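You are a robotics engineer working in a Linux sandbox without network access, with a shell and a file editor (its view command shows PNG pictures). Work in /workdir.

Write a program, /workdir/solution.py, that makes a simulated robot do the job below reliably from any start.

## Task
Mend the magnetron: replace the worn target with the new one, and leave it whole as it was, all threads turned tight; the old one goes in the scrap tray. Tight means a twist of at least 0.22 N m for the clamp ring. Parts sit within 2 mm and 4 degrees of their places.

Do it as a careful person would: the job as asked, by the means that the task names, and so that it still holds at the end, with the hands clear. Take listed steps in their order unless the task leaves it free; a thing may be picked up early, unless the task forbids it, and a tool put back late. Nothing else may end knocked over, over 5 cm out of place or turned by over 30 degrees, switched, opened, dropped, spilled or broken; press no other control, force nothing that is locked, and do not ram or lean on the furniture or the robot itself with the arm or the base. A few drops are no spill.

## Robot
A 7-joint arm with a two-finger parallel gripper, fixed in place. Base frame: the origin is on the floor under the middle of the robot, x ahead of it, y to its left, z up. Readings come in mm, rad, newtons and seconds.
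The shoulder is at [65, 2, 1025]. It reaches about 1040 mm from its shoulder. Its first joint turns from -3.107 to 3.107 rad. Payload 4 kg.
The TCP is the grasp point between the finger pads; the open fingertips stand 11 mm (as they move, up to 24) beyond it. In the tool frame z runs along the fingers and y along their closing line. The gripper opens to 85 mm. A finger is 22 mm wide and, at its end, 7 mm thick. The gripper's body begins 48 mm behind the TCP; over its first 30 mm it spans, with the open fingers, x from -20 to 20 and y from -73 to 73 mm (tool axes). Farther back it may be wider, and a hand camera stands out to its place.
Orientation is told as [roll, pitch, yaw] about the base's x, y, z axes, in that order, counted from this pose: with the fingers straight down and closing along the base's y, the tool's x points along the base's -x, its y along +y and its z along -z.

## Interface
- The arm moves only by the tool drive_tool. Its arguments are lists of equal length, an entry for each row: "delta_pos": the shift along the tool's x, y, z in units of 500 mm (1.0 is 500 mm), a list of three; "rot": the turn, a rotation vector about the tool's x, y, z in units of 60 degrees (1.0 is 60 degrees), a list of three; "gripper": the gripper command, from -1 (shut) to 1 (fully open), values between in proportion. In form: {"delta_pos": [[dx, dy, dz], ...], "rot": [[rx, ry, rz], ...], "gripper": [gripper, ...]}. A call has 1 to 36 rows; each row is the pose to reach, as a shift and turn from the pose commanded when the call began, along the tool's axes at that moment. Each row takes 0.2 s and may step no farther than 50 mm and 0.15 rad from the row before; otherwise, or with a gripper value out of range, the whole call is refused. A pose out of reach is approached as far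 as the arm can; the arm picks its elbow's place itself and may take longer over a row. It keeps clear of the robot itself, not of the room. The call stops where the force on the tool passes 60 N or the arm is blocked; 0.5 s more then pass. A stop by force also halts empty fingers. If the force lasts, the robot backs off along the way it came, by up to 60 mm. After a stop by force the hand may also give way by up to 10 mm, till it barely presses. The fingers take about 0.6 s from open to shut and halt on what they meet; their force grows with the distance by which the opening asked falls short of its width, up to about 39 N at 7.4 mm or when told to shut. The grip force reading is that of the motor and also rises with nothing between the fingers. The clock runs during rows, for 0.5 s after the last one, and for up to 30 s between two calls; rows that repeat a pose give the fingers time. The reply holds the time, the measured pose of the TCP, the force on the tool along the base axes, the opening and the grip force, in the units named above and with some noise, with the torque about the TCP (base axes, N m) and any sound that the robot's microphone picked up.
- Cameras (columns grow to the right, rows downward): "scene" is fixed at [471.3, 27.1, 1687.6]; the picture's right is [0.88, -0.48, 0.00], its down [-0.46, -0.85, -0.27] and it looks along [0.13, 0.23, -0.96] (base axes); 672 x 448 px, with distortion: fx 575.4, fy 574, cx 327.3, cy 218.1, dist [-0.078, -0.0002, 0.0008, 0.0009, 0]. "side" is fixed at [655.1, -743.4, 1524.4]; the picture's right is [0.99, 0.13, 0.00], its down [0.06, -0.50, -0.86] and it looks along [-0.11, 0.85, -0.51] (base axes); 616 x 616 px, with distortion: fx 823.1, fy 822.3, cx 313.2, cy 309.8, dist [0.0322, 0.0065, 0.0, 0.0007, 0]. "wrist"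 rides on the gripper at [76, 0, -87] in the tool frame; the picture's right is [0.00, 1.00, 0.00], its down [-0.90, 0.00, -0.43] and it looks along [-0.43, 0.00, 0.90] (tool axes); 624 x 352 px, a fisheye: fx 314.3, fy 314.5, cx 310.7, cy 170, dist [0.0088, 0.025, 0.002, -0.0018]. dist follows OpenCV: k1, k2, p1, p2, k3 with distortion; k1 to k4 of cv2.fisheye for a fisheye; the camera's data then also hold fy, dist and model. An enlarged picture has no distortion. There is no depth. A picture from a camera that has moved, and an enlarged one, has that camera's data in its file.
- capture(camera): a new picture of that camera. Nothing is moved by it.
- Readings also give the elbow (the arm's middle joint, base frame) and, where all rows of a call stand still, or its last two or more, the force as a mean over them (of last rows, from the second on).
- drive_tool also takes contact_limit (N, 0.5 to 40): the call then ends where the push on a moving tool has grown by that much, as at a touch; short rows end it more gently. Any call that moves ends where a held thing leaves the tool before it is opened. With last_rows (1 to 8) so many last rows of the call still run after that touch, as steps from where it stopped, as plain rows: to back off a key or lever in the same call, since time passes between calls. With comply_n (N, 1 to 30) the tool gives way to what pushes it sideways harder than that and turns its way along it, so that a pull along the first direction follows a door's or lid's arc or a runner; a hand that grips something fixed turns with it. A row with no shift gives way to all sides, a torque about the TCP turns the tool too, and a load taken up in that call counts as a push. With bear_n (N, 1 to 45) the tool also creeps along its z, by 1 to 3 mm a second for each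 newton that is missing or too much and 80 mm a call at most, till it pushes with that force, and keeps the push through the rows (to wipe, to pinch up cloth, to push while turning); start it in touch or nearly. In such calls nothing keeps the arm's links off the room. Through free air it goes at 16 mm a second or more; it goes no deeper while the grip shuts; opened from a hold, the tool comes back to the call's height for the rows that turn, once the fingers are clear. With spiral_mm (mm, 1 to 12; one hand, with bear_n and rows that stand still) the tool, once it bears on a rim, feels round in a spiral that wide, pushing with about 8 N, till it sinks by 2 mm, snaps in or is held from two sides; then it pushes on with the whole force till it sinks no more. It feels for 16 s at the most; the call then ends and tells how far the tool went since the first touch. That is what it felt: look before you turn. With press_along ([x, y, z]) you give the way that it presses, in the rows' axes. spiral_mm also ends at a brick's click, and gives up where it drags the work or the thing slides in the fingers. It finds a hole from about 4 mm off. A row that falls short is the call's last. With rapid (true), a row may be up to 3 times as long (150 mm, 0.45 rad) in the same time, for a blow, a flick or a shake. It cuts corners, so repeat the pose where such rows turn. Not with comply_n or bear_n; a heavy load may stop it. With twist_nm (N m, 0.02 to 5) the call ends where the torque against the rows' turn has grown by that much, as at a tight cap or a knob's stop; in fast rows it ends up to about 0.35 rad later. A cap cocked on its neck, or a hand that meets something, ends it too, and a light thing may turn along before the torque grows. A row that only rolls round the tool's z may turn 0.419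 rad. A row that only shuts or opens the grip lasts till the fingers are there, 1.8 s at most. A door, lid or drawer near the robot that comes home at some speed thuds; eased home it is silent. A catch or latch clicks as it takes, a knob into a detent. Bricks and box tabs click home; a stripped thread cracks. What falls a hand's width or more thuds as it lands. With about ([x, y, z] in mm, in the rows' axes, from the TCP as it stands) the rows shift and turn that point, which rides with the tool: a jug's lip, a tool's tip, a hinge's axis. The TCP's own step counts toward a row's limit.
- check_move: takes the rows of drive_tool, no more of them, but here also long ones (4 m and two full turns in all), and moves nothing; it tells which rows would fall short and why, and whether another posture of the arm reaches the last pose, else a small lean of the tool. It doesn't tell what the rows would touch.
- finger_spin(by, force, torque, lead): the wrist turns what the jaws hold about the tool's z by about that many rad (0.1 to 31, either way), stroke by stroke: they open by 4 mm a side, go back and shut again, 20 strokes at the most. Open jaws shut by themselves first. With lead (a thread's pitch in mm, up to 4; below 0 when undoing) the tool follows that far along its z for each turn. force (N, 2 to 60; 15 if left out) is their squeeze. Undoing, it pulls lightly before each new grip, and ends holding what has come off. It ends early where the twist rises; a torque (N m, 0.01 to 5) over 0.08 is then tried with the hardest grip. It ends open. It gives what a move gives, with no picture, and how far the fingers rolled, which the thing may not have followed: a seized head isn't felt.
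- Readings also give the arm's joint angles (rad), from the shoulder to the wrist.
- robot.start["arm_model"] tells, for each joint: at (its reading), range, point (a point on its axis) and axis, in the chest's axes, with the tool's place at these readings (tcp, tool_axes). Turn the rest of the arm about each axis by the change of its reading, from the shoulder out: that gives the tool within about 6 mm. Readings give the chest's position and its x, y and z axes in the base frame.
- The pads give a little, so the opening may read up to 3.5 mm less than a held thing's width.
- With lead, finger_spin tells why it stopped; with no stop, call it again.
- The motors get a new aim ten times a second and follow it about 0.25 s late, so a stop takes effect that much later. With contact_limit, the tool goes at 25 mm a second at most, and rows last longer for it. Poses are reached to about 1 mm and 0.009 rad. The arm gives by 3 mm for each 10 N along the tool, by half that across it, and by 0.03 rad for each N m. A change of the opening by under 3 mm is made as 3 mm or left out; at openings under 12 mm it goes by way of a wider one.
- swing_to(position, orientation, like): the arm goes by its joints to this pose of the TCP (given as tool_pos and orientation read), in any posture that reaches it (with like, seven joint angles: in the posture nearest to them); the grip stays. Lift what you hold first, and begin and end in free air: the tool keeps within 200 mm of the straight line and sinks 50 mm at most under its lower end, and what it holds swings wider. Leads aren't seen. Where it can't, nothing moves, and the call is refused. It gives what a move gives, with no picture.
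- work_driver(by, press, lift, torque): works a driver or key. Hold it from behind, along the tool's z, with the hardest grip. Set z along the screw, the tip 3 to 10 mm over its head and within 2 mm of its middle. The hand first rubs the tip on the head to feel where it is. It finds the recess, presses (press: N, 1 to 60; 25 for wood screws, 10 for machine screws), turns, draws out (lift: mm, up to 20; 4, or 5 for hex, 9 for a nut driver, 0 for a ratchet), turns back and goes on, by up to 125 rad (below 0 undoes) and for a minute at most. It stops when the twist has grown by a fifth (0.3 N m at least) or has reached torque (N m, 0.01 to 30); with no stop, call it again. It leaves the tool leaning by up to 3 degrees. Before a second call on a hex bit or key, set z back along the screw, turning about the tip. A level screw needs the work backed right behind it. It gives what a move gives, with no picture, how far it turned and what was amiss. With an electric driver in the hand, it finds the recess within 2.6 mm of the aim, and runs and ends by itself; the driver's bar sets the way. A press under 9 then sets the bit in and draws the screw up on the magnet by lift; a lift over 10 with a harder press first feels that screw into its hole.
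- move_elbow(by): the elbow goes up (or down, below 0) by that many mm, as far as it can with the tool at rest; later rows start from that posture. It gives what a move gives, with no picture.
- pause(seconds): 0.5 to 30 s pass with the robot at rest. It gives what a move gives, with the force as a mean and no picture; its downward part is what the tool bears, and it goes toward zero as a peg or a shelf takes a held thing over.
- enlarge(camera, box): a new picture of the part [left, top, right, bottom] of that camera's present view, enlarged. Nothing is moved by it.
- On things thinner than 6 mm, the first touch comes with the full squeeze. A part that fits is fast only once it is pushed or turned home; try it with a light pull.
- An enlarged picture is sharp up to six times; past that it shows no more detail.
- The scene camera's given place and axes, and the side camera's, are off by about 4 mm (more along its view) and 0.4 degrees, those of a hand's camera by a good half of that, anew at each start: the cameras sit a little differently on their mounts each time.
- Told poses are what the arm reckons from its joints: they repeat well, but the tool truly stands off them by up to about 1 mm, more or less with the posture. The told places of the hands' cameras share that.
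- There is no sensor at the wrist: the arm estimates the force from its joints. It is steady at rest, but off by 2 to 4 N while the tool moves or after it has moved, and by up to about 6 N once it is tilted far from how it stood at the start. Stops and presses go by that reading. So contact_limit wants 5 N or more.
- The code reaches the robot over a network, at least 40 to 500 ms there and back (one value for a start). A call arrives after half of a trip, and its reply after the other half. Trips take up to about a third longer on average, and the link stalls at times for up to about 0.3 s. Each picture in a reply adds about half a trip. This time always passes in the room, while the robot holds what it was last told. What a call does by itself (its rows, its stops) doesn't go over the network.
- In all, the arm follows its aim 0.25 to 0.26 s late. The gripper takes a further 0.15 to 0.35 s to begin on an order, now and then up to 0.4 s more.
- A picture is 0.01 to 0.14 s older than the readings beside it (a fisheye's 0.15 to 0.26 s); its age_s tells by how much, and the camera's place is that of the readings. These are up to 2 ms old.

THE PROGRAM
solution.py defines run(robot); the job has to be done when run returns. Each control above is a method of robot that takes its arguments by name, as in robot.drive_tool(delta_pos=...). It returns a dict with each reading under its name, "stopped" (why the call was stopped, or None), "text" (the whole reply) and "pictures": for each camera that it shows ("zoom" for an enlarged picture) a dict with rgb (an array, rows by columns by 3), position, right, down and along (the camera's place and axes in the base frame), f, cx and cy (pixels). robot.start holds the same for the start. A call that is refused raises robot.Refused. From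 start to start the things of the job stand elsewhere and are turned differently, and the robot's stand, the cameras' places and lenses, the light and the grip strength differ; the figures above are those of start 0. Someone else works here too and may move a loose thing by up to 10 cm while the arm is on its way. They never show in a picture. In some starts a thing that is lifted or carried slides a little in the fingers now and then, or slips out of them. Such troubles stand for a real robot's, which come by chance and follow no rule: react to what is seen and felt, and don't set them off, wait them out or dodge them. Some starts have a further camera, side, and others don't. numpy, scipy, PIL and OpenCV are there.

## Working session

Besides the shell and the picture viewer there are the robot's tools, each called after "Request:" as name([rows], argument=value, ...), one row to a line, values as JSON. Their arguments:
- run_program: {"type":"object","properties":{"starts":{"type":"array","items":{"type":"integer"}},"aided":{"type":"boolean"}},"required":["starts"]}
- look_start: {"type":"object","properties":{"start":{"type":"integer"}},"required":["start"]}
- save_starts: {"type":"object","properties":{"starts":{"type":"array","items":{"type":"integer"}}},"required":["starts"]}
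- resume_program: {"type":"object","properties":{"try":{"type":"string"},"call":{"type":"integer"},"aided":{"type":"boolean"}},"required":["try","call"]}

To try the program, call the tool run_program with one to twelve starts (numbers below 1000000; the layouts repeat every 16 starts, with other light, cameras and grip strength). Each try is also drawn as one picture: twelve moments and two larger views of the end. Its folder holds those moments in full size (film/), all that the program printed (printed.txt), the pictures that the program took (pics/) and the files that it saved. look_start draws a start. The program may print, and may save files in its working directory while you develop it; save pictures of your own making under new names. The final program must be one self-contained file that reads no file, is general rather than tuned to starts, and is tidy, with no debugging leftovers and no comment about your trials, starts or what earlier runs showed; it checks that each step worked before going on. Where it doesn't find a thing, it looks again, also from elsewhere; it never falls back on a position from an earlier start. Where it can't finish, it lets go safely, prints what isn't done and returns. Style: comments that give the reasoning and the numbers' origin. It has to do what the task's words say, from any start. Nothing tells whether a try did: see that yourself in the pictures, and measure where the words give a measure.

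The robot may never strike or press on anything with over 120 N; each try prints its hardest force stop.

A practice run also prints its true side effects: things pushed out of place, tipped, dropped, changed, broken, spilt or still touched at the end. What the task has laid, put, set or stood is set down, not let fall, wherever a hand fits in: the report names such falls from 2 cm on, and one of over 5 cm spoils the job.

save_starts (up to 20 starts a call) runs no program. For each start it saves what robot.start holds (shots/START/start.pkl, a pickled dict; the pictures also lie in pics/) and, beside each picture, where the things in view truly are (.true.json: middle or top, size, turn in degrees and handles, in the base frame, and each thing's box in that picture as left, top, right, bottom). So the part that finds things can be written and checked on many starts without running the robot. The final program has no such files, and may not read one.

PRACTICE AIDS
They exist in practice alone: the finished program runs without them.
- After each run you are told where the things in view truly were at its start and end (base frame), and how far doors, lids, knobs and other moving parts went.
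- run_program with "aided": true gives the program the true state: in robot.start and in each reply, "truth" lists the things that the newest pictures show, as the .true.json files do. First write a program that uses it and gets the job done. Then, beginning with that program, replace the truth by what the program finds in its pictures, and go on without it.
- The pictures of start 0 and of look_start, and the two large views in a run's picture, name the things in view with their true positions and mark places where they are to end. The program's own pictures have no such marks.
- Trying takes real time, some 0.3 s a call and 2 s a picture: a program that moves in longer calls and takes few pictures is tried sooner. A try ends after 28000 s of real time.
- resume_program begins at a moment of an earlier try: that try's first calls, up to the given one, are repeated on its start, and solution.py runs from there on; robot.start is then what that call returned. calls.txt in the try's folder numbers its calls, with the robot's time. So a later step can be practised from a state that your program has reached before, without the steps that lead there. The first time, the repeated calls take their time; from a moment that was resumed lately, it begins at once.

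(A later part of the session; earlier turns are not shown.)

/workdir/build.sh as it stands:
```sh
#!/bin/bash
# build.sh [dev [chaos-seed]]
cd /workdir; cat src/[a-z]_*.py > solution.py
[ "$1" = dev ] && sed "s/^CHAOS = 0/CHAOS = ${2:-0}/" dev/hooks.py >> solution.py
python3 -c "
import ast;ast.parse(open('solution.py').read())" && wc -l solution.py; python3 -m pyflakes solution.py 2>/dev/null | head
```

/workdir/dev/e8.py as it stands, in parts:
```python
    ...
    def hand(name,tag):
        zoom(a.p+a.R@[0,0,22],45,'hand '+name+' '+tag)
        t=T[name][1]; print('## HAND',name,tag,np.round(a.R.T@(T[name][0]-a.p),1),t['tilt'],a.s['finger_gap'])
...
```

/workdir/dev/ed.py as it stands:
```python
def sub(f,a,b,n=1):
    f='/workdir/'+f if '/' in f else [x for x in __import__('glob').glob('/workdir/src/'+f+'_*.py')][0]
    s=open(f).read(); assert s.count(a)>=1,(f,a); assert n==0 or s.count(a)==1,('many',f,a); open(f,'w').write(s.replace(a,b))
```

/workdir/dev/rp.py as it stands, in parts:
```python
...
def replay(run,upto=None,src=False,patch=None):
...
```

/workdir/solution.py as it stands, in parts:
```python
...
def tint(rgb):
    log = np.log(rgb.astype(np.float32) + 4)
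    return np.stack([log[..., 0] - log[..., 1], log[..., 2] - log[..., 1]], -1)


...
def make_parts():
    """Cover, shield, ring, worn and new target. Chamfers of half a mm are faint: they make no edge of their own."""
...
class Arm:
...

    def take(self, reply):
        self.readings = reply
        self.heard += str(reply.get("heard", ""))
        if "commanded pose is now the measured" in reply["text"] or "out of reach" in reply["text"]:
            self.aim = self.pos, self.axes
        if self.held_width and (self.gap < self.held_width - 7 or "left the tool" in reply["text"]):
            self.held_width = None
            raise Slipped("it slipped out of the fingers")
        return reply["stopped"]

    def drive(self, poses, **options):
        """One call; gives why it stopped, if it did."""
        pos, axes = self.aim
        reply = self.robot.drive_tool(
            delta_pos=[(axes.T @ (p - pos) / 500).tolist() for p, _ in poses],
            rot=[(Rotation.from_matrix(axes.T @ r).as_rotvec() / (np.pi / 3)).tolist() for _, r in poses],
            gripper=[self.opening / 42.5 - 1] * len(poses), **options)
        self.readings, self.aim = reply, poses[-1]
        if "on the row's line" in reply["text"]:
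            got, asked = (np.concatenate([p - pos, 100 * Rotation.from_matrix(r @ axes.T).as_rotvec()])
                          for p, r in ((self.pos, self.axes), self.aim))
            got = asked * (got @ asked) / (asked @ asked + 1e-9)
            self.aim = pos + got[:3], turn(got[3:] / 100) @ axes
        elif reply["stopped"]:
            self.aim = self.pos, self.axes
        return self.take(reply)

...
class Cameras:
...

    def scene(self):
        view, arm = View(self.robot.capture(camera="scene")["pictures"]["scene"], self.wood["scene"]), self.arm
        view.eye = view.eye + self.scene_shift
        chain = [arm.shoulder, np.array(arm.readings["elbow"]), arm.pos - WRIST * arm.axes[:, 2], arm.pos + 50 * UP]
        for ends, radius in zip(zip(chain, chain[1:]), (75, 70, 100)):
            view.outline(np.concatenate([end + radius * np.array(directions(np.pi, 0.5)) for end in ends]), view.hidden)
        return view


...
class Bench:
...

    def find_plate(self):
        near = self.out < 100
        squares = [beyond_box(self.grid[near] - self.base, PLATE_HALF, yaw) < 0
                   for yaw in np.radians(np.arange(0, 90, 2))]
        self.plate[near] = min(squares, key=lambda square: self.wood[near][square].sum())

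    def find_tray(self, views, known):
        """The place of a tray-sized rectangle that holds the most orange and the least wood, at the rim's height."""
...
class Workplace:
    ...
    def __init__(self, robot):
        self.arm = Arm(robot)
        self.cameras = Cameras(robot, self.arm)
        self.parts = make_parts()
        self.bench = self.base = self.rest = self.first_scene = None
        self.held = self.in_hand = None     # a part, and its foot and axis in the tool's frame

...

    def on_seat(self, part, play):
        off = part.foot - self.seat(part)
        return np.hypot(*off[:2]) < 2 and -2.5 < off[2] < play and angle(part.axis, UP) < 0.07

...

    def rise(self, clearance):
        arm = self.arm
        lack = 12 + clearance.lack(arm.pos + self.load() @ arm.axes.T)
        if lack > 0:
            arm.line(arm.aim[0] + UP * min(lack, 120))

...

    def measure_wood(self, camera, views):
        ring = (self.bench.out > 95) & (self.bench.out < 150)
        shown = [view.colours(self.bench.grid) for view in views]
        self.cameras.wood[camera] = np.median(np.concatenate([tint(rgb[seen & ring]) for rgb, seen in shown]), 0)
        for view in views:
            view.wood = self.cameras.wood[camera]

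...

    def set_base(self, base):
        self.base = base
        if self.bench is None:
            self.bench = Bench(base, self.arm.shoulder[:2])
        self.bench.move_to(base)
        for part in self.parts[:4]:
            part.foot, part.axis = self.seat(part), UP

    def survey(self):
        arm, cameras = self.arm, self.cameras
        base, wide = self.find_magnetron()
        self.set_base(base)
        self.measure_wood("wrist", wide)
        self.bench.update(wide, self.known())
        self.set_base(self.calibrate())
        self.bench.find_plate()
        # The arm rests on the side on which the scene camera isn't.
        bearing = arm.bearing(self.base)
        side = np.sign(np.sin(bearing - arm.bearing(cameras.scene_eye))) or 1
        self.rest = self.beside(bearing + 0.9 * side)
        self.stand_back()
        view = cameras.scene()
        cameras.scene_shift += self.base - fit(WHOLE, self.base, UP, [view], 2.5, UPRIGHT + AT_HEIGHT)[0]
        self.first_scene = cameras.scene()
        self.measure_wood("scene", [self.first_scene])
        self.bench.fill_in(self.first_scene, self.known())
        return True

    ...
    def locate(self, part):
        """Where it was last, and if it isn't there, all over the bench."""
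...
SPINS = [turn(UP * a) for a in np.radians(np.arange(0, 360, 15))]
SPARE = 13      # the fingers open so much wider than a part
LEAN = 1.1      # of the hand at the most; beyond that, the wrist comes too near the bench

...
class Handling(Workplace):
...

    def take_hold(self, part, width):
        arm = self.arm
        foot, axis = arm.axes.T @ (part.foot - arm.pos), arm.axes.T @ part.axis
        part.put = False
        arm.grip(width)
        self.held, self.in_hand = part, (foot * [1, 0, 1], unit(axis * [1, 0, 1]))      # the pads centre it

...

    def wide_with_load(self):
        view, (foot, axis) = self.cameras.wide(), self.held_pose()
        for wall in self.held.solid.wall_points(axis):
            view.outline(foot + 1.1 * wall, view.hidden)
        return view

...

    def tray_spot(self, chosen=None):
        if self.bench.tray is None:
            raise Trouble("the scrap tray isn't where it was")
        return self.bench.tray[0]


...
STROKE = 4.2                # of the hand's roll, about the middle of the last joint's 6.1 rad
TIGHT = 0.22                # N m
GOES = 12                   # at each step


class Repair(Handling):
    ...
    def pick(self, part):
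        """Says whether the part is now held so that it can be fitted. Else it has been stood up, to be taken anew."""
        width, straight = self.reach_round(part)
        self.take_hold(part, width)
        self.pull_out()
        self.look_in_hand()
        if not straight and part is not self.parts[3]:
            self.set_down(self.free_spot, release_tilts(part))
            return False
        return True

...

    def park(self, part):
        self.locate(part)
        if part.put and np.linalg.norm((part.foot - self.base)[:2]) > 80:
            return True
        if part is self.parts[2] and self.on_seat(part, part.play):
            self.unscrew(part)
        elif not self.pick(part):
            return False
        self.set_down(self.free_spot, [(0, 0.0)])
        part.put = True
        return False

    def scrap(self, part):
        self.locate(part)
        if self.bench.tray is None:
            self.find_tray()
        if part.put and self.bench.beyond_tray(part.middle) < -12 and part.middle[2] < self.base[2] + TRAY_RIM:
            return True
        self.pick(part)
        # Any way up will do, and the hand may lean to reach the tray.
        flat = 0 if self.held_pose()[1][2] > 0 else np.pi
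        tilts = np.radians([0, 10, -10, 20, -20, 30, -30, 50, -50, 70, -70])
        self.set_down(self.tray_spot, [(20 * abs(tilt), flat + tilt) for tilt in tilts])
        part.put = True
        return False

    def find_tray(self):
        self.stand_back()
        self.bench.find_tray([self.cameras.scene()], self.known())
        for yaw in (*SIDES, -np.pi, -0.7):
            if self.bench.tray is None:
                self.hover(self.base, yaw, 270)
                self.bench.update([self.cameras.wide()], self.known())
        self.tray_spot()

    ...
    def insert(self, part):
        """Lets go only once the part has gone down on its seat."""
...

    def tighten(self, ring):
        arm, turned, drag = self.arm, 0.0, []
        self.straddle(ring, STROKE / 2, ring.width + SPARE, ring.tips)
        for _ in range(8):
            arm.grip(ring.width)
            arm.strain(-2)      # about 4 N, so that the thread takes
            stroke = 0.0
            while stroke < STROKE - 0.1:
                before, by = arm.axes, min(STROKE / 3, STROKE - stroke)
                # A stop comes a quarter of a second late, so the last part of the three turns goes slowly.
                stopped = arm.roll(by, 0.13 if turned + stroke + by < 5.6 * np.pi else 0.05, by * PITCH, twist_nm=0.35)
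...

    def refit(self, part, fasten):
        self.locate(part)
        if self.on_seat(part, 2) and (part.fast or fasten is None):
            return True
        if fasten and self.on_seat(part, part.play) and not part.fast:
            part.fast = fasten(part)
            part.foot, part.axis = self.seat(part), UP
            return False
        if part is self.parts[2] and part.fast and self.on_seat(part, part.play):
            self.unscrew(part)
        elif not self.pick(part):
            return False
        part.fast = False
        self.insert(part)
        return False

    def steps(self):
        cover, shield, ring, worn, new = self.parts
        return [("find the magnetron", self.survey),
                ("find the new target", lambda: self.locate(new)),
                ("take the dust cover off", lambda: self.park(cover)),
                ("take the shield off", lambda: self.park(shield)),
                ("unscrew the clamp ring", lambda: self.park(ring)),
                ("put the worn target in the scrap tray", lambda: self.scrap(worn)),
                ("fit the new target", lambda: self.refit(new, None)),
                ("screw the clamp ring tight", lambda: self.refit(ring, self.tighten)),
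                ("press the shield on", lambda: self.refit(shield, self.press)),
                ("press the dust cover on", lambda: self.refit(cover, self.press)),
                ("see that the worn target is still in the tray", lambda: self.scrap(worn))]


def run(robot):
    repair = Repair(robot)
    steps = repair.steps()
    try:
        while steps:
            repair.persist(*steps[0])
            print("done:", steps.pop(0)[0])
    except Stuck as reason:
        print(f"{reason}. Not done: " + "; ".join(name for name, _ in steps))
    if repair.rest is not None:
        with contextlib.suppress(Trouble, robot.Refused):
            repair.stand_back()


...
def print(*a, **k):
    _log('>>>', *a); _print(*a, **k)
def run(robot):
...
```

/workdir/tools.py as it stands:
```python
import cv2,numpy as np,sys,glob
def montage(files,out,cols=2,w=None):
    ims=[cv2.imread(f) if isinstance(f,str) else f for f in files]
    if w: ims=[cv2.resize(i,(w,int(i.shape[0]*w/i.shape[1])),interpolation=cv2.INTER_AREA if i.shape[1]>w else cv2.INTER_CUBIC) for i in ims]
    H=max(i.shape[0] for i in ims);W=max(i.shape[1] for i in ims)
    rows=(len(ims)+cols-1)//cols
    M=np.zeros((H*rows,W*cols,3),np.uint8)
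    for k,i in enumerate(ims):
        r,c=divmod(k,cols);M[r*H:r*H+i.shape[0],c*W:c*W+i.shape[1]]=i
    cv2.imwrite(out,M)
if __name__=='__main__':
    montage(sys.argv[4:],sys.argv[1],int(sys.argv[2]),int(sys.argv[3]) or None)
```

```bash
cd /workdir && cp -r src tmp/src_before_tidy && python3 - <<'E'
import sys
sys.path.insert(0,'dev')
from ed import sub
# names instead of indices
sub('f', """        self.parts = make_parts()
""", """        self.parts = make_parts()
        self.cover, self.shield, self.ring, self.worn, self.new = self.parts
""")
sub('f', """    def set_base(self, base):
        self.base = base
""", """    def set_base(self, base):
        \"\"\"The magnetron is still whole, so its place gives that of every part but the new target.\"\"\"
        self.base = base
""")
sub('f', "        for part in self.parts[:4]:\n", "        for part in (self.cover, self.shield, self.ring, self.worn):\n")
sub('f', """    def survey(self):
""", """    def survey(self):
        \"\"\"Finds the magnetron, calibrates both cameras on it and maps the bench round it.\"\"\"
""")
sub('f', """    def measure_wood(self, camera, views):
""", """    def measure_wood(self, camera, views):
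        \"\"\"Most of what lies just outside the magnetron's plate is bare bench, so the median is the wood's tint.\"\"\"
""")
sub('f', """    def on_seat(self, part, play):
""", """    def on_seat(self, part, play):
        \"\"\"Within the task's 2 mm and 4 degrees of its place, and no more than so far over it.\"\"\"
""")
sub('f', """    def rise(self, clearance):
""", """    def rise(self, clearance):
        \"\"\"Straight up, till the hand is clear of all that is under it.\"\"\"
""")
sub('g', "if not straight and part is not self.parts[3]:", "if not straight and part is not self.worn:")
sub('g', """    def park(self, part):
        self.locate(part)
""", """    def park(self, part):
        \"\"\"Done when a look shows it where the hand has stood it, off the plate. Else it is taken, or taken again.\"\"\"
        self.locate(part)
""")
sub('g', "        if part is self.parts[2] and self.on_seat(part, part.play):", "        if part is self.ring and self.on_seat(part, part.play):")
sub('g', "        if part is self.parts[2] and part.fast and self.on_seat(part, part.play):\n",
         "        if part is self.ring and part.fast and self.on_seat(part, part.play):      # tight, but high: it is cocked\n")
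sub('g', """    def scrap(self, part):
""", """    def scrap(self, part):
        \"\"\"Done when a look shows it well inside the tray and under the rim.\"\"\"
""")
sub('g', """    def find_tray(self):
""", """    def find_tray(self):
        \"\"\"In the scene picture, and else with the hand camera, from one side after another.\"\"\"
""")
sub('g', """    def tighten(self, ring):
""", """    def tighten(self, ring):
        \"\"\"Screws the ring down stroke by stroke; says whether it holds the twist, over the drag of turning it.\"\"\"
""")
sub('g', """    def refit(self, part, fasten):
""", """    def refit(self, part, fasten):
        \"\"\"Done when it has been fastened and a look shows it in its place. Else does the next thing it needs.\"\"\"
""")
sub('g', """    def take_hold(self, part, width):
""", """    def take_hold(self, part, width):
        \"\"\"Grips the part, and notes how it lies in the hand.\"\"\"
""")
sub('g', """    def wide_with_load(self):
""", """    def wide_with_load(self):
        \"\"\"A view in which the held part is masked out, lest it be mapped as something on the bench.\"\"\"
""")
sub('g', """    def tray_spot(self, chosen=None):
""", """    def tray_spot(self, _chosen=None):
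""")
sub('g', """        cover, shield, ring, worn, new = self.parts
""", """        \"\"\"The order is that of the stack: each part covers the next.\"\"\"
        cover, shield, ring, worn, new = self.parts
""")
sub('g', """def run(robot):
""", """def run(robot):
    \"\"\"A step that fails has emptied the hand, so all that is left to do then is to say so and to stand back.\"\"\"
""")
sub('g', "SPARE = 13      # the fingers open so much wider than a part\n",
         "SPARE = 13      # the fingers open so much wider than a part: 6.5 mm a side, for looks that are good to 2 mm\n")
sub('g', "TIGHT = 0.22                # N m\nGOES = 12                   # at each step\n",
         "TIGHT = 0.22                # N m, as the task asks\nGOES = 12                   # at each step: it takes up to three, and two or three more for each mishap\n")
sub('d', """    def take(self, reply):
""", """    def take(self, reply):
        \"\"\"Notes a reply. Fingers that have shut by twice what the pads give hold nothing any more.\"\"\"
""")
sub('d', """        \"\"\"One call; gives why it stopped, if it did.\"\"\"
""", """        \"\"\"One call, in the interface's units of 500 mm and 60 degrees; gives why it stopped, if it did.\"\"\"
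""")
sub('d', """        if "on the row's line" in reply["text"]:
""", """        if "on the row's line" in reply["text"]:        # a touch leaves the commanded pose part way along
""")
sub('d', """    def scene(self):
""", """    def scene(self):
        \"\"\"The arm is masked out as three capsules: upper arm, forearm and hand.\"\"\"
""")
sub('e', """    def find_plate(self):
""", """    def find_plate(self):
        \"\"\"The square under the magnetron is turned so that it covers the least wood.\"\"\"
""")
E
./build.sh; awk 'length > 120 {print FILENAME": "FNR": "length}' solution.py; grep -n -i "trial\b\|start [0-9]\|earlier\|debug\|chaos\|truth\|open(\|TODO\|runs\b" solution.py; grep -n "parts\[" solution.py; tail -18 solution.py
cat > tmp/r.py <<'E'
import sys; sys.path.insert(0,'dev')
from rp import *
g=replay('runs/027_start107',src=True); print([l for l in g['_LOG'] if l.startswith('>>>')][-3:])
E
python3 tmp/r.py
```

```text
1677 solution.py
1309:        # The way in runs along the pads, and begins with the fingers 12 mm over the part.
1544:        """Turns the ring under a steady pull of about 10 N, which takes it off as the thread runs out."""
                ("press the shield on", lambda: self.refit(shield, self.press)),
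                ("press the dust cover on", lambda: self.refit(cover, self.press)),
                ("see that the worn target is still in the tray", lambda: self.scrap(worn))]


def run(robot):
    """A step that fails has emptied the hand, so all that is left to do then is to say so and to stand back."""
    repair = Repair(robot)
    steps = repair.steps()
    try:
        while steps:
            repair.persist(*steps[0])
            print("done:", steps.pop(0)[0])
    except Stuck as reason:
        print(f"{reason}. Not done: " + "; ".join(name for name, _ in steps))
    if repair.rest is not None:
        with contextlib.suppress(Trouble, robot.Refused):
            repair.stand_back()
['>>> done: press the shield on', '>>> done: press the dust cover on', '>>> done: see that the worn target is still in the tray']
```

Request:
run_program(starts=[2000,2001,2002,2003,2004,2005,2006,2007,2008,2009,2010,2011])

```text
start 2000: the program ran to its end; ended at 804 s after 516 calls; force stops 0; side effects: none; picture: runs/029_start2000/film.png
truly, at the start (base frame, mm): new target middle [576.0, 332.0, 747.0], turned 24.0 degrees; shield middle [523.0, 269.0, 808.0], turned -45.0 degrees; dust cover middle [523.0, 269.0, 842.0], turned -45.0 degrees; scrap tray top [693.0, 198.0, 744.0], turned -45.0 degrees; white specimen carton left front ear middle [112.0, 453.0, 741.0], turned to -0.0 degrees (shut 90.0, open 0.0); white specimen carton inner wall middle [224.0, 490.0, 741.0], turned to 0.0 degrees (shut 90.0, open 0.0); white specimen carton wall top middle [205.0, 509.0, 741.0], turned to 0.0 degrees (shut 90.0, open 0.0); white specimen carton front wall middle [185.0, 529.0, 741.0], turned to -0.0 degrees (shut 90.0, open 0.0); white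 specimen carton left side middle [36.0, 529.0, 741.0], turned to -0.0 degrees (shut 90.0, open 0.0); white specimen carton right front ear middle [261.0, 602.0, 741.0], turned to -0.0 degrees (shut 90.0, open 0.0); white specimen carton middle [111.0, 603.0, 741.0], turned 45.0 degrees; white specimen carton right side middle [185.0, 678.0, 741.0], turned to -0.0 degrees (shut 90.0, open 0.0); chip carrier middle [263.0, 702.0, 749.0], turned -41.0 degrees; white specimen carton left back ear middle [-38.0, 603.0, 741.0], turned to 0.0 degrees (shut 90.0, open 0.0); white specimen carton back wall middle [36.0, 678.0, 741.0], turned to 0.0 degrees (shut 90.0, open 0.0)
truly, at the end (base frame, mm): new target middle [523.0, 269.0, 817.0], turned 18.0 degrees; shield middle [523.0, 269.0, 808.0], turned -15.0 degrees; dust cover middle [523.0, 269.0, 842.0], turned -63.0 degrees; worn target middle [691.0, 199.0, 751.0], turned -74.0 degrees; scrap tray top [694.0, 199.0, 744.0], turned -45.0 degrees; white specimen carton left front ear middle [112.0, 453.0, 741.0], turned to -0.0 degrees (shut 90.0, open 0.0); white specimen carton inner wall middle [224.0, 490.0, 741.0], turned to 0.0 degrees (shut 90.0, open 0.0); white specimen carton wall top middle [205.0, 509.0, 741.0], turned to 0.0 degrees (shut 90.0, open 0.0); white specimen carton left side middle [36.0, 529.0, 741.0], turned to -0.0 degrees (shut 90.0, open 0.0); white specimen carton front wall middle [185.0, 529.0, 741.0], turned to -0.0 degrees (shut 90.0, open 0.0)
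truly, parts that move: white specimen carton left front ear turns from 90 (shut) to 0 (open) degrees: -0 at the start, -0 to -0 on the way, -0 at the end; white specimen carton inner wall turns from 90 (shut) to 0 (open) degrees: 0 at the start, 0 to 0 on the way, 0 at the end; white specimen carton wall top turns from 90 (shut) to 0 (open) degrees: 0 at the start, 0 to 0 on the way, 0 at the end; white specimen carton front wall turns from 90 (shut) to 0 (open) degrees: -0 at the start, -0 to -0 on the way, -0 at the end; white specimen carton left side turns from 90 (shut) to 0 (open) degrees: -0 at the start, -0 to -0 on the way, -0 at the end; white specimen carton right front ear turns from 90 (shut) to 0 (open) degrees: -0 at the start, -0 to -0 on the way, -0 at the end; white specimen carton right side turns from 90 (shut) to 0 (open) degrees: -0 at the start, -0 to -0 on the way, -0 at the end; white specimen carton left back ear turns from 90 (shut) to 0 (open) degrees: 0 at the start, 0 to 0 on the way, 0 at the end
done: find the magnetron
done: find the new target
done: take the dust cover off
done: take the shield off
done: unscrew the clamp ring
done: put the worn target in the scrap tray
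done: fit the new target
the ring holds 0.50 N m after 3.1 turns
done: screw the clamp ring tight
done: press the shield on
done: press the dust cover on
done: see that the worn target is still in the tray

start 2001: the program ran to its end; ended at 920 s after 499 calls; force stops 0; side effects: none; picture: runs/029_start2001/film.png
truly, at the start (base frame, mm): new target middle [430.0, 504.0, 747.0], turned -11.0 degrees; shield middle [523.0, 340.0, 808.0], turned -45.0 degrees; dust cover middle [523.0, 340.0, 842.0], turned -45.0 degrees; scrap tray top [693.0, 269.0, 744.0], turned -45.0 degrees; scrap tray middle [693.0, 269.0, 750.0], turned -45.0 degrees
truly, at the end (base frame, mm): new target middle [523.0, 340.0, 817.0], turned -40.0 degrees; shield middle [523.0, 340.0, 808.0], turned -53.0 degrees; dust cover middle [523.0, 340.0, 842.0], turned -15.0 degrees; worn target middle [695.0, 269.0, 751.0], turned -74.0 degrees; scrap tray top [693.0, 269.0, 744.0], turned -45.0 degrees; white specimen carton left front ear middle [112.0, 524.0, 741.0], turned to -0.0 degrees (shut 90.0, open 0.0)
truly, parts that move: white specimen carton inner wall turns from 90 (shut) to 0 (open) degrees: 0 at the start, 0 to 0 on the way, 0 at the end; white specimen carton wall top turns from 90 (shut) to 0 (open) degrees: 0 at the start, 0 to 0 on the way, 0 at the end; white specimen carton right front ear turns from 90 (shut) to 0 (open) degrees: -0 at the start, -0 to -0 on the way, -0 at the end; white specimen carton front wall turns from 90 (shut) to 0 (open) degrees: -0 at the start, -0 to -0 on the way, -0 at the end; white specimen carton left front ear turns from 90 (shut) to 0 (open) degrees: -0 at the start, -0 to -0 on the way,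 -0 at the end; white specimen carton right side turns from 90 (shut) to 0 (open) degrees: -0 at the start, -0 to -0 on the way, -0 at the end; white specimen carton left side turns from 90 (shut) to 0 (open) degrees: -0 at the start, -0 to -0 on the way, -0 at the end
done: find the magnetron
done: find the new target
done: take the dust cover off
done: take the shield off
done: unscrew the clamp ring
done: put the worn target in the scrap tray
done: fit the new target
the ring holds 0.61 N m after 3.0 turns
done: screw the clamp ring tight
done: press the shield on
done: press the dust cover on
done: see that the worn target is still in the tray

start 2002: the program ran to its end; ended at 1504 s after 816 calls; force stops 0; side effects: none; picture: runs/029_start2002/film.png
truly, at the start (base frame, mm): new target middle [400.0, 678.0, 747.0], turned 170.0 degrees; shield middle [452.0, 410.0, 808.0], turned -45.0 degrees; dust cover middle [452.0, 410.0, 842.0], turned -45.0 degrees; scrap tray top [622.0, 340.0, 744.0], turned -45.0 degrees
truly, at the end (base frame, mm): new target middle [453.0, 410.0, 817.0], turned -107.0 degrees; shield middle [452.0, 410.0, 808.0], turned -38.0 degrees; dust cover middle [452.0, 410.0, 842.0], turned -78.0 degrees; worn target middle [620.0, 341.0, 751.0], turned -105.0 degrees; scrap tray top [623.0, 341.0, 744.0], turned -45.0 degrees
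truly, parts that move: white specimen carton inner wall turns from 90 (shut) to 0 (open) degrees: 0 at the start, 0 to 0 on the way, 0 at the end; white specimen carton wall top turns from 90 (shut) to 0 (open) degrees: 0 at the start, 0 to 0 on the way, 0 at the end; white specimen carton right front ear turns from 90 (shut) to 0 (open) degrees: -0 at the start, -0 to -0 on the way, -0 at the end; white specimen carton front wall turns from 90 (shut) to 0 (open) degrees: -0 at the start, -0 to -0 on the way, -0 at the end; white specimen carton left front ear turns from 90 (shut) to 0 (open) degrees: -0 at the start, -0 to -0 on the way, -0 at the end; white specimen carton right side turns from 90 (shut) to 0 (open) degrees: -0 at the start, -0 to -0 on the way, -0 at the end; white specimen carton left side turns from 90 (shut) to 0 (open) degrees: -0 at the start, -0 to -0 on the way, -0 at the end
done: find the magnetron
done: find the new target
take the dust cover off: it slipped out of the fingers
done: take the dust cover off
done: take the shield off
done: unscrew the clamp ring
done: put the worn target in the scrap tray
fit the new target: the new target isn't where it was
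fit the new target: it slipped out of the fingers
fit the new target: it slipped out of the fingers
fit the new target: I can't find the new target
fit the new target: it slipped out of the fingers
done: fit the new target
the ring holds 0.82 N m after 3.1 turns
done: screw the clamp ring tight
done: press the shield on
done: press the dust cover on
done: see that the worn target is still in the tray

start 2003: the program ran to its end; ended at 1025 s after 528 calls; force stops 0; side effects: none; picture: runs/029_start2003/film.png
truly, at the start (base frame, mm): new target middle [299.0, 630.0, 747.0], turned -99.0 degrees; shield middle [417.0, 446.0, 808.0], turned -45.0 degrees; dust cover middle [417.0, 446.0, 842.0], turned -45.0 degrees; scrap tray top [587.0, 375.0, 744.0], turned -45.0 degrees
truly, at the end (base frame, mm): new target middle [417.0, 446.0, 817.0], turned -134.0 degrees; shield middle [417.0, 446.0, 808.0], turned -42.0 degrees; dust cover middle [417.0, 446.0, 842.0], turned -22.0 degrees; worn target middle [588.0, 377.0, 751.0], turned -90.0 degrees; scrap tray top [587.0, 375.0, 744.0], turned -45.0 degrees
truly, parts that move: white specimen carton inner wall turns from 90 (shut) to 0 (open) degrees: 0 at the start, 0 to 0 on the way, 0 at the end; white specimen carton wall top turns from 90 (shut) to 0 (open) degrees: 0 at the start, 0 to 0 on the way, 0 at the end; white specimen carton right front ear turns from 90 (shut) to 0 (open) degrees: -0 at the start, -0 to -0 on the way, -0 at the end; white specimen carton front wall turns from 90 (shut) to 0 (open) degrees: -0 at the start, -0 to -0 on the way, -0 at the end; white specimen carton left front ear turns from 90 (shut) to 0 (open) degrees: -0 at the start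, -0 to -0 on the way, -0 at the end; white specimen carton right side turns from 90 (shut) to 0 (open) degrees: -0 at the start, -0 to -0 on the way, -0 at the end; white specimen carton left side turns from 90 (shut) to 0 (open) degrees: -0 at the start, -0 to -0 on the way, -0 at the end
done: find the magnetron
done: find the new target
done: take the dust cover off
take the shield off: it slipped out of the fingers
done: take the shield off
done: unscrew the clamp ring
done: put the worn target in the scrap tray
done: fit the new target
the ring holds 0.55 N m after 3.0 turns
done: screw the clamp ring tight
done: press the shield on
done: press the dust cover on
done: see that the worn target is still in the tray

start 2004: the program ran to its end; ended at 796 s after 514 calls; force stops 0; side effects: none; picture: runs/029_start2004/film.png
truly, at the start (base frame, mm): new target middle [537.0, 471.0, 747.0], turned -162.0 degrees; shield middle [488.0, 304.0, 808.0], turned -45.0 degrees; dust cover middle [488.0, 304.0, 842.0], turned -45.0 degrees; scrap tray top [658.0, 234.0, 744.0], turned -45.0 degrees; scrap tray middle [658.0, 234.0, 750.0], turned -45.0 degrees; white specimen carton inner wall middle [188.0, 526.0, 741.0], turned to 0.0 degrees (shut 90.0, open 0.0)
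truly, at the end (base frame, mm): new target middle [488.0, 304.0, 817.0], turned -180.0 degrees; shield middle [488.0, 304.0, 808.0], turned -9.0 degrees; dust cover middle [488.0, 304.0, 842.0], turned -44.0 degrees; worn target middle [657.0, 236.0, 751.0], turned -76.0 degrees; scrap tray top [658.0, 234.0, 744.0], turned -45.0 degrees; white specimen carton left front ear middle [77.0, 488.0, 741.0], turned to -0.0 degrees (shut 90.0, open 0.0); white specimen carton inner wall middle [188.0, 526.0, 741.0], turned to 0.0 degrees (shut 90.0, open 0.0); white specimen carton wall top middle [169.0, 545.0, 741.0], turned to 0.0 degrees (shut 90.0, open 0.0); white specimen carton front wall middle [150.0, 564.0, 741.0], turned to -0.0 degrees (shut 90.0, open 0.0); white specimen carton left side middle [1.0, 564.0, 741.0], turned to -0.0 degrees (shut 90.0, open 0.0)
truly, parts that move: white specimen carton inner wall turns from 90 (shut) to 0 (open) degrees: 0 at the start, 0 to 0 on the way, 0 at the end; white specimen carton wall top turns from 90 (shut) to 0 (open) degrees: 0 at the start, 0 to 0 on the way, 0 at the end; white specimen carton right front ear turns from 90 (shut) to 0 (open) degrees: -0 at the start, -0 to -0 on the way, -0 at the end; white specimen carton front wall turns from 90 (shut) to 0 (open) degrees: -0 at the start, -0 to -0 on the way, -0 at the end; white specimen carton left front ear turns from 90 (shut) to 0 (open) degrees: -0 at the start, -0 to -0 on the way, -0 at the end; white specimen carton left side turns from 90 (shut) to 0 (open) degrees: -0 at the start, -0 to -0 on the way, -0 at the end; white specimen carton right side turns from 90 (shut) to 0 (open) degrees: -0 at the start, -0 to -0 on the way, -0 at the end
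done: find the magnetron
done: find the new target
done: take the dust cover off
done: take the shield off
done: unscrew the clamp ring
done: put the worn target in the scrap tray
done: fit the new target
the ring holds 0.45 N m after 3.0 turns
done: screw the clamp ring tight
done: press the shield on
done: press the dust cover on
done: see that the worn target is still in the tray

start 2005: the program ran to its end; ended at 134 s after 85 calls; force stops 0; side effects: none; picture: runs/029_start2005/film.png
truly, at the start (base frame, mm): new target middle [559.0, 415.0, 748.0], turned -131.0 degrees; shield middle [523.0, 481.0, 808.0], turned -45.0 degrees; dust cover middle [523.0, 481.0, 842.0], turned -45.0 degrees; scrap tray top [693.0, 410.0, 744.0], turned -45.0 degrees; white specimen carton left front ear middle [112.0, 665.0, 741.0], turned to -0.0 degrees (shut 90.0, open 0.0); white specimen carton inner wall middle [224.0, 702.0, 741.0], turned to 0.0 degrees (shut 90.0, open 0.0); white specimen carton wall top middle [205.0, 721.0, 741.0], turned to 0.0 degrees (shut 90.0, open 0.0); white specimen carton front wall middle [185.0, 741.0, 741.0], turned to -0.0 degrees (shut 90.0, open 0.0)
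truly, at the end (base frame, mm): new target middle [559.0, 415.0, 748.0], turned -131.0 degrees; shield middle [523.0, 481.0, 808.0], turned -45.0 degrees; dust cover middle [523.0, 481.0, 842.0], turned -45.0 degrees; scrap tray top [693.0, 410.0, 744.0], turned -45.0 degrees
truly, parts that move: white specimen carton left front ear turns from 90 (shut) to 0 (open) degrees: -0 at the start, -0 to -0 on the way, -0 at the end; white specimen carton inner wall turns from 90 (shut) to 0 (open) degrees: 0 at the start, 0 to 0 on the way, 0 at the end; white specimen carton wall top turns from 90 (shut) to 0 (open) degrees: 0 at the start, 0 to 0 on the way, 0 at the end; white specimen carton front wall turns from 90 (shut) to 0 (open) degrees: -0 at the start, -0 to -0 on the way, -0 at the end
find the magnetron: it found no way there; nothing moved
find the magnetron: it found no way there; nothing moved
I can't find the magnetron. Not done: find the magnetron; find the new target; take the dust cover off; take the shield off; unscrew the clamp ring; put the worn target in the scrap tray; fit the new target; screw the clamp ring tight; press the shield on; press the dust cover on; see that the worn target is still in the tray

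start 2006: the program ran to its end; ended at 964 s after 539 calls; force stops 0; side effects: none; picture: runs/029_start2006/film.png
truly, at the start (base frame, mm): new target middle [578.0, 312.0, 747.0], turned 30.0 degrees; shield middle [594.0, 410.0, 808.0], turned -45.0 degrees; dust cover middle [594.0, 410.0, 842.0], turned -45.0 degrees; scrap tray top [764.0, 339.0, 744.0], turned -45.0 degrees
truly, at the end (base frame, mm): new target middle [594.0, 410.0, 817.0], turned 34.0 degrees; shield middle [594.0, 410.0, 808.0], turned -27.0 degrees; dust cover middle [594.0, 410.0, 842.0], turned -63.0 degrees; worn target middle [766.0, 340.0, 751.0], turned -105.0 degrees; scrap tray top [764.0, 340.0, 744.0], turned -45.0 degrees
truly, parts that move: white specimen carton inner wall turns from 90 (shut) to 0 (open) degrees: 0 at the start, 0 to 0 on the way, 0 at the end; white specimen carton wall top turns from 90 (shut) to 0 (open) degrees: 0 at the start, 0 to 0 on the way, 0 at the end; white specimen carton right front ear turns from 90 (shut) to 0 (open) degrees: -0 at the start, -0 to -0 on the way, -0 at the end; white specimen carton front wall turns from 90 (shut) to 0 (open) degrees: -0 at the start, -0 to -0 on the way, -0 at the end; white specimen carton left front ear turns from 90 (shut) to 0 (open) degrees: -0 at the start, -0 to -0 on the way, -0 at the end; white specimen carton right side turns from 90 (shut) to 0 (open) degrees: -0 at the start, -0 to -0 on the way, -0 at the end; white specimen carton left side turns from 90 (shut) to 0 (open) degrees: -0 at the start, -0 to -0 on the way, -0 at the end
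done: find the magnetron
done: find the new target
done: take the dust cover off
done: take the shield off
done: unscrew the clamp ring
done: put the worn target in the scrap tray
done: fit the new target
the ring holds 0.68 N m after 3.0 turns
done: screw the clamp ring tight
done: press the shield on
done: press the dust cover on
done: see that the worn target is still in the tray

start 2007: the program ran to its end; ended at 857 s after 512 calls; force stops 0; side effects: none; picture: runs/029_start2007/film.png
truly, at the start (base frame, mm): new target middle [400.0, 317.0, 748.0], turned 146.0 degrees; shield middle [452.0, 269.0, 808.0], turned -45.0 degrees; dust cover middle [452.0, 269.0, 842.0], turned -45.0 degrees; scrap tray top [622.0, 198.0, 744.0], turned -45.0 degrees; white specimen carton inner wall middle [153.0, 490.0, 741.0], turned to 0.0 degrees (shut 90.0, open 0.0)
truly, at the end (base frame, mm): new target middle [453.0, 269.0, 817.0], turned 87.0 degrees; shield middle [452.0, 269.0, 808.0], turned -18.0 degrees; dust cover middle [452.0, 269.0, 842.0], turned -29.0 degrees; worn target middle [623.0, 200.0, 751.0], turned -74.0 degrees; scrap tray top [622.0, 198.0, 744.0], turned -45.0 degrees; white specimen carton left front ear middle [41.0, 453.0, 741.0], turned to -0.0 degrees (shut 90.0, open 0.0); white specimen carton inner wall middle [153.0, 490.0, 741.0], turned to 0.0 degrees (shut 90.0, open 0.0); white specimen carton wall top middle [134.0, 509.0, 741.0], turned to 0.0 degrees (shut 90.0, open 0.0); white specimen carton front wall middle [115.0, 529.0, 741.0], turned to -0.0 degrees (shut 90.0, open 0.0); white specimen carton left side middle [-35.0, 529.0, 741.0], turned to -0.0 degrees (shut 90.0, open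 0.0)
truly, parts that move: white specimen carton inner wall turns from 90 (shut) to 0 (open) degrees: 0 at the start, 0 to 0 on the way, 0 at the end; white specimen carton wall top turns from 90 (shut) to 0 (open) degrees: 0 at the start, 0 to 0 on the way, 0 at the end; white specimen carton right front ear turns from 90 (shut) to 0 (open) degrees: -0 at the start, -0 to -0 on the way, -0 at the end; white specimen carton front wall turns from 90 (shut) to 0 (open) degrees: -0 at the start, -0 to -0 on the way, -0 at the end; white specimen carton left front ear turns from 90 (shut) to 0 (open) degrees: -0 at the start, -0 to -0 on the way, -0 at the end; white specimen carton left side turns from 90 (shut) to 0 (open) degrees: -0 at the start, -0 to -0 on the way, -0 at the end; white specimen carton right side turns from 90 (shut) to 0 (open) degrees: -0 at the start, -0 to -0 on the way, -0 at the end
done: find the magnetron
done: find the new target
done: take the dust cover off
done: take the shield off
done: unscrew the clamp ring
done: put the worn target in the scrap tray
done: fit the new target
the ring holds 0.60 N m after 3.0 turns
done: screw the clamp ring tight
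done: press the shield on
done: press the dust cover on
done: see that the worn target is still in the tray

start 2008: the program ran to its end; ended at 890 s after 554 calls; force stops 0; side effects: none; picture: runs/029_start2008/film.png
truly, at the start (base frame, mm): new target middle [516.0, 490.0, 747.0], turned 167.0 degrees; shield middle [558.0, 375.0, 808.0], turned -45.0 degrees; dust cover middle [558.0, 375.0, 842.0], turned -45.0 degrees; scrap tray top [728.0, 304.0, 744.0], turned -45.0 degrees; white specimen carton left front ear middle [147.0, 559.0, 741.0], turned to -0.0 degrees (shut 90.0, open 0.0); white specimen carton inner wall middle [259.0, 596.0, 741.0], turned to 0.0 degrees (shut 90.0, open 0.0); white specimen carton wall top middle [240.0, 615.0, 741.0], turned to 0.0 degrees (shut 90.0, open 0.0); white specimen carton front wall middle [221.0, 635.0, 741.0], turned to -0.0 degrees (shut 90.0, open 0.0); white specimen carton left side middle [71.0, 635.0, 741.0], turned to -0.0 degrees (shut 90.0, open 0.0); white specimen carton middle [146.0, 709.0, 741.0], turned 45.0 degrees
truly, at the end (base frame, mm): new target middle [558.0, 375.0, 817.0], turned 144.0 degrees; shield middle [558.0, 375.0, 808.0], turned -79.0 degrees; dust cover middle [558.0, 375.0, 842.0], turned -29.0 degrees; worn target middle [728.0, 306.0, 751.0], turned -90.0 degrees; scrap tray top [729.0, 305.0, 744.0], turned -45.0 degrees
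truly, parts that move: white specimen carton left front ear turns from 90 (shut) to 0 (open) degrees: -0 at the start, -0 to -0 on the way, -0 at the end; white specimen carton inner wall turns from 90 (shut) to 0 (open) degrees: 0 at the start, 0 to 0 on the way, 0 at the end; white specimen carton wall top turns from 90 (shut) to 0 (open) degrees: 0 at the start, 0 to 0 on the way, 0 at the end; white specimen carton front wall turns from 90 (shut) to 0 (open) degrees: -0 at the start, -0 to -0 on the way, -0 at the end; white specimen carton left side turns from 90 (shut) to 0 (open) degrees: -0 at the start, -0 to -0 on the way, -0 at the end; white specimen carton right front ear turns from 90 (shut) to 0 (open) degrees: -0 at the start, -0 to -0 on the way, -0 at the end; white specimen carton right side turns from 90 (shut) to 0 (open) degrees: -0 at the start, -0 to -0 on the way, -0 at the end
done: find the magnetron
done: find the new target
done: take the dust cover off
done: take the shield off
done: unscrew the clamp ring
done: put the worn target in the scrap tray
done: fit the new target
the ring holds 0.63 N m after 3.0 turns
done: screw the clamp ring tight
press the shield on: the shield isn't where it was
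done: press the shield on
done: press the dust cover on
done: see that the worn target is still in the tray

start 2009: the program ran to its end; ended at 1014 s after 527 calls; force stops 0; side effects: none; picture: runs/029_start2009/film.png
truly, at the start (base frame, mm): new target middle [377.0, 562.0, 747.0], turned -87.0 degrees; shield middle [488.0, 375.0, 808.0], turned -45.0 degrees; dust cover middle [488.0, 375.0, 842.0], turned -45.0 degrees; scrap tray top [657.0, 304.0, 744.0], turned -45.0 degrees; scrap tray middle [657.0, 304.0, 750.0], turned -45.0 degrees
truly, at the end (base frame, mm): new target middle [488.0, 375.0, 817.0], turned -114.0 degrees; shield middle [488.0, 375.0, 808.0], turned -13.0 degrees; dust cover middle [488.0, 375.0, 842.0], turned -48.0 degrees; worn target middle [658.0, 305.0, 751.0], turned -91.0 degrees; scrap tray top [658.0, 304.0, 744.0], turned -45.0 degrees
truly, parts that move: white specimen carton inner wall turns from 90 (shut) to 0 (open) degrees: 0 at the start, 0 to 0 on the way, 0 at the end; white specimen carton wall top turns from 90 (shut) to 0 (open) degrees: 0 at the start, 0 to 0 on the way, 0 at the end; white specimen carton right front ear turns from 90 (shut) to 0 (open) degrees: -0 at the start, -0 to -0 on the way, -0 at the end; white specimen carton front wall turns from 90 (shut) to 0 (open) degrees: -0 at the start, -0 to -0 on the way, -0 at the end; white specimen carton left front ear turns from 90 (shut) to 0 (open) degrees: -0 at the start, -0 to -0 on the way, -0 at the end; white specimen carton right side turns from 90 (shut) to 0 (open) degrees: -0 at the start, -0 to -0 on the way, -0 at the end; white specimen carton left side turns from 90 (shut) to 0 (open) degrees: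 -0 at the start, -0 to -0 on the way, -0 at the end
done: find the magnetron
done: find the new target
done: take the dust cover off
done: take the shield off
done: unscrew the clamp ring
done: put the worn target in the scrap tray
fit the new target: the new target isn't where it was
done: fit the new target
the ring holds 0.47 N m after 3.1 turns
done: screw the clamp ring tight
done: press the shield on
done: press the dust cover on
done: see that the worn target is still in the tray

start 2010: the program ran to its end; ended at 787 s after 506 calls; force stops 0; side effects: none; picture: runs/029_start2010/film.png
truly, at the start (base frame, mm): new target middle [579.0, -108.0, 748.0], turned 65.0 degrees; shield middle [560.0, -30.0, 808.0], turned -90.0 degrees; dust cover middle [560.0, -30.0, 842.0], turned -90.0 degrees; scrap tray top [630.0, -200.0, 744.0], turned -90.0 degrees; white specimen carton inner wall middle [505.0, 338.0, 741.0], turned to 0.0 degrees (shut 90.0, open 0.0); white specimen carton wall top middle [505.0, 365.0, 741.0], turned to 0.0 degrees (shut 90.0, open 0.0); white specimen carton front wall middle [505.0, 392.0, 741.0], turned to -0.0 degrees (shut 90.0, open 0.0); white specimen carton left front ear middle [400.0, 391.0, 741.0], turned to -0.0 degrees (shut 90.0, open 0.0); white specimen carton right front ear middle [611.0, 391.0, 741.0], turned to -0.0 degrees (shut 90.0, open 0.0); white specimen carton middle [505.0, 498.0, 741.0], turned 0.0 degrees; white specimen carton left side middle [399.0, 498.0, 741.0], turned to -0.0 degrees (shut 90.0, open 0.0); white specimen carton right side middle [611.0, 498.0, 741.0], turned to -0.0 degrees (shut 90.0, open 0.0); chip carrier middle [682.0, 460.0, 749.0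], turned -86.0 degrees
truly, at the end (base frame, mm): new target middle [560.0, -30.0, 817.0], turned 74.0 degrees; shield middle [560.0, -30.0, 808.0], turned -57.0 degrees; dust cover middle [560.0, -30.0, 842.0], turned -82.0 degrees; worn target middle [629.0, -197.0, 751.0], turned -137.0 degrees; scrap tray top [631.0, -200.0, 744.0], turned -90.0 degrees
truly, parts that move: white specimen carton inner wall turns from 90 (shut) to 0 (open) degrees: 0 at the start, 0 to 0 on the way, 0 at the end; white specimen carton wall top turns from 90 (shut) to 0 (open) degrees: 0 at the start, 0 to 0 on the way, 0 at the end; white specimen carton front wall turns from 90 (shut) to 0 (open) degrees: -0 at the start, -0 to -0 on the way, -0 at the end; white specimen carton left front ear turns from 90 (shut) to 0 (open) degrees: -0 at the start, -0 to -0 on the way, -0 at the end; white specimen carton right front ear turns from 90 (shut) to 0 (open) degrees: -0 at the start, -0 to -0 on the way, -0 at the end; white specimen carton left side turns from 90 (shut) to 0 (open) degrees: -0 at the start, -0 to -0 on the way, -0 at the end; white specimen carton right side turns from 90 (shut) to 0 (open) degrees: -0 at the start, -0 to -0 on the way, -0 at the end
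done: find the magnetron
done: find the new target
done: take the dust cover off
done: take the shield off
done: unscrew the clamp ring
done: put the worn target in the scrap tray
done: fit the new target
the ring holds 0.48 N m after 3.0 turns
done: screw the clamp ring tight
done: press the shield on
done: press the dust cover on
done: see that the worn target is still in the tray

start 2011: the program ran to its end; ended at 904 s after 502 calls; force stops 0; side effects: none; picture: runs/029_start2011/film.png
truly, at the start (base frame, mm): new target middle [344.0, 491.0, 747.0], turned 0.0 degrees; shield middle [417.0, 375.0, 808.0], turned -45.0 degrees; dust cover middle [417.0, 375.0, 842.0], turned -45.0 degrees; scrap tray top [587.0, 304.0, 744.0], turned -45.0 degrees; scrap tray middle [587.0, 304.0, 750.0], turned -45.0 degrees
truly, at the end (base frame, mm): new target middle [417.0, 375.0, 817.0], turned -22.0 degrees; shield middle [417.0, 375.0, 808.0], turned -45.0 degrees; dust cover middle [417.0, 375.0, 842.0], turned -43.0 degrees; worn target middle [586.0, 306.0, 751.0], turned -105.0 degrees; scrap tray top [588.0, 304.0, 744.0], turned -45.0 degrees
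truly, parts that move: white specimen carton inner wall turns from 90 (shut) to 0 (open) degrees: 0 at the start, 0 to 0 on the way, 0 at the end; white specimen carton wall top turns from 90 (shut) to 0 (open) degrees: 0 at the start, 0 to 0 on the way, 0 at the end; white specimen carton right front ear turns from 90 (shut) to 0 (open) degrees: -0 at the start, -0 to -0 on the way, -0 at the end; white specimen carton front wall turns from 90 (shut) to 0 (open) degrees: -0 at the start, -0 to -0 on the way, -0 at the end; white specimen carton left front ear turns from 90 (shut) to 0 (open) degrees: -0 at the start, -0 to -0 on the way, -0 at the end; white specimen carton right side turns from 90 (shut) to 0 (open) degrees: -0 at the start, -0 to -0 on the way, -0 at the end; white specimen carton left side turns from 90 (shut) to 0 (open) degrees: -0 at the start, -0 to -0 on the way, -0 at the end
done: find the magnetron
done: find the new target
done: take the dust cover off
done: take the shield off
done: unscrew the clamp ring
done: put the worn target in the scrap tray
done: fit the new target
the ring holds 0.49 N m after 3.0 turns
done: screw the clamp ring tight
done: press the shield on
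done: press the dust cover on
done: see that the worn target is still in the tray
```

```bash
cd /workdir && cp solution.py tmp/final_v1.py
./build.sh dev; head -30 runs/029_start2005/calls.txt | cut -c1-170; ls runs/029_start2005/pics | grep png | head -12
```

```text
1793 solution.py
1 0.2 s capture
2 3.7 s swing_to
3 4.5 s drive_tool
4 5.9 s drive_tool
5 6.7 s drive_tool
6 7.7 s drive_tool
7 7.8 s enlarge
8 7.9 s capture
9 11.6 s drive_tool
10 12.9 s drive_tool
11 13.9 s drive_tool
12 14.0 s enlarge
13 14.2 s capture
14 23.8 s swing_to
15 23.9 s capture
16 24.1 s capture
17 25.9 s drive_tool
18 26.0 s capture
19 30.2 s swing_to
20 31.0 s drive_tool
21 32.4 s drive_tool
22 33.2 s drive_tool
23 34.2 s drive_tool
24 34.3 s enlarge
25 34.4 s capture
26 38.1 s drive_tool
27 39.3 s drive_tool
28 40.3 s drive_tool
29 40.5 s enlarge
30 40.6 s capture
000_scene.png
000_side.png
000_wrist.png
001_scene.png
008_zoom.png
009_wrist.png
014_zoom.png
015_wrist.png
018_wrist.png
019_scene.png
022_scene.png
029_zoom.png
```

Request:
run_program(starts=[2005,2002], aided=true)

```text
start 2005: the program ran to its end; ended at 134 s after 85 calls; force stops 0; side effects: none; picture: runs/030_start2005/film.png
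truly, at the start (base frame, mm): new target middle [559.0, 415.0, 748.0], turned -131.0 degrees; shield middle [523.0, 481.0, 808.0], turned -45.0 degrees; dust cover middle [523.0, 481.0, 842.0], turned -45.0 degrees; scrap tray top [693.0, 410.0, 744.0], turned -45.0 degrees; white specimen carton left front ear middle [112.0, 665.0, 741.0], turned to -0.0 degrees (shut 90.0, open 0.0); white specimen carton inner wall middle [224.0, 702.0, 741.0], turned to 0.0 degrees (shut 90.0, open 0.0); white specimen carton wall top middle [205.0, 721.0, 741.0], turned to 0.0 degrees (shut 90.0, open 0.0); white specimen carton front wall middle [185.0, 741.0, 741.0], turned to -0.0 degrees (shut 90.0, open 0.0)
truly, at the end (base frame, mm): new target middle [559.0, 415.0, 748.0], turned -131.0 degrees; shield middle [523.0, 481.0, 808.0], turned -45.0 degrees; dust cover middle [523.0, 481.0, 842.0], turned -45.0 degrees; scrap tray top [693.0, 410.0, 744.0], turned -45.0 degrees
truly, parts that move: white specimen carton left front ear turns from 90 (shut) to 0 (open) degrees: -0 at the start, -0 to -0 on the way, -0 at the end; white specimen carton inner wall turns from 90 (shut) to 0 (open) degrees: 0 at the start, 0 to 0 on the way, 0 at the end; white specimen carton wall top turns from 90 (shut) to 0 (open) degrees: 0 at the start, 0 to 0 on the way, 0 at the end; white specimen carton front wall turns from 90 (shut) to 0 (open) degrees: -0 at the start, -0 to -0 on the way, -0 at the end
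find the magnetron: it found no way there; nothing moved
find the magnetron: it found no way there; nothing moved
I can't find the magnetron. Not done: find the magnetron; find the new target; take the dust cover off; take the shield off; unscrew the clamp ring; put the worn target in the scrap tray; fit the new target; screw the clamp ring tight; press the shield on; press the dust cover on; see that the worn target is still in the tray

start 2002: the program ran to its end; ended at 925 s after 512 calls; force stops 0; side effects: none; picture: runs/030_start2002/film.png
truly, at the start (base frame, mm): new target middle [400.0, 678.0, 747.0], turned 170.0 degrees; shield middle [452.0, 410.0, 808.0], turned -45.0 degrees; dust cover middle [452.0, 410.0, 842.0], turned -45.0 degrees; scrap tray top [622.0, 340.0, 744.0], turned -45.0 degrees
truly, at the end (base frame, mm): new target middle [453.0, 410.0, 817.0], turned 153.0 degrees; shield middle [452.0, 410.0, 808.0], turned -59.0 degrees; dust cover middle [452.0, 410.0, 842.0], turned -34.0 degrees; worn target middle [620.0, 341.0, 751.0], turned -108.0 degrees; scrap tray top [622.0, 340.0, 744.0], turned -45.0 degrees
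truly, parts that move: white specimen carton inner wall turns from 90 (shut) to 0 (open) degrees: 0 at the start, 0 to 0 on the way, 0 at the end; white specimen carton wall top turns from 90 (shut) to 0 (open) degrees: 0 at the start, 0 to 0 on the way, 0 at the end; white specimen carton right front ear turns from 90 (shut) to 0 (open) degrees: -0 at the start, -0 to -0 on the way, -0 at the end; white specimen carton front wall turns from 90 (shut) to 0 (open) degrees: -0 at the start, -0 to -0 on the way, -0 at the end; white specimen carton left front ear turns from 90 (shut) to 0 (open) degrees: -0 at the start, -0 to -0 on the way, -0 at the end; white specimen carton right side turns from 90 (shut) to 0 (open) degrees: -0 at the start, -0 to -0 on the way, -0 at the end; white specimen carton left side turns from 90 (shut) to 0 (open) degrees: -0 at the start, -0 to -0 on the way, -0 at the end
done: find the magnetron
done: find the new target
done: take the dust cover off
done: take the shield off
done: unscrew the clamp ring
done: put the worn target in the scrap tray
done: fit the new target
the ring holds 0.47 N m after 3.0 turns
done: screw the clamp ring tight
done: press the shield on
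done: press the dust cover on
done: see that the worn target is still in the tray
```

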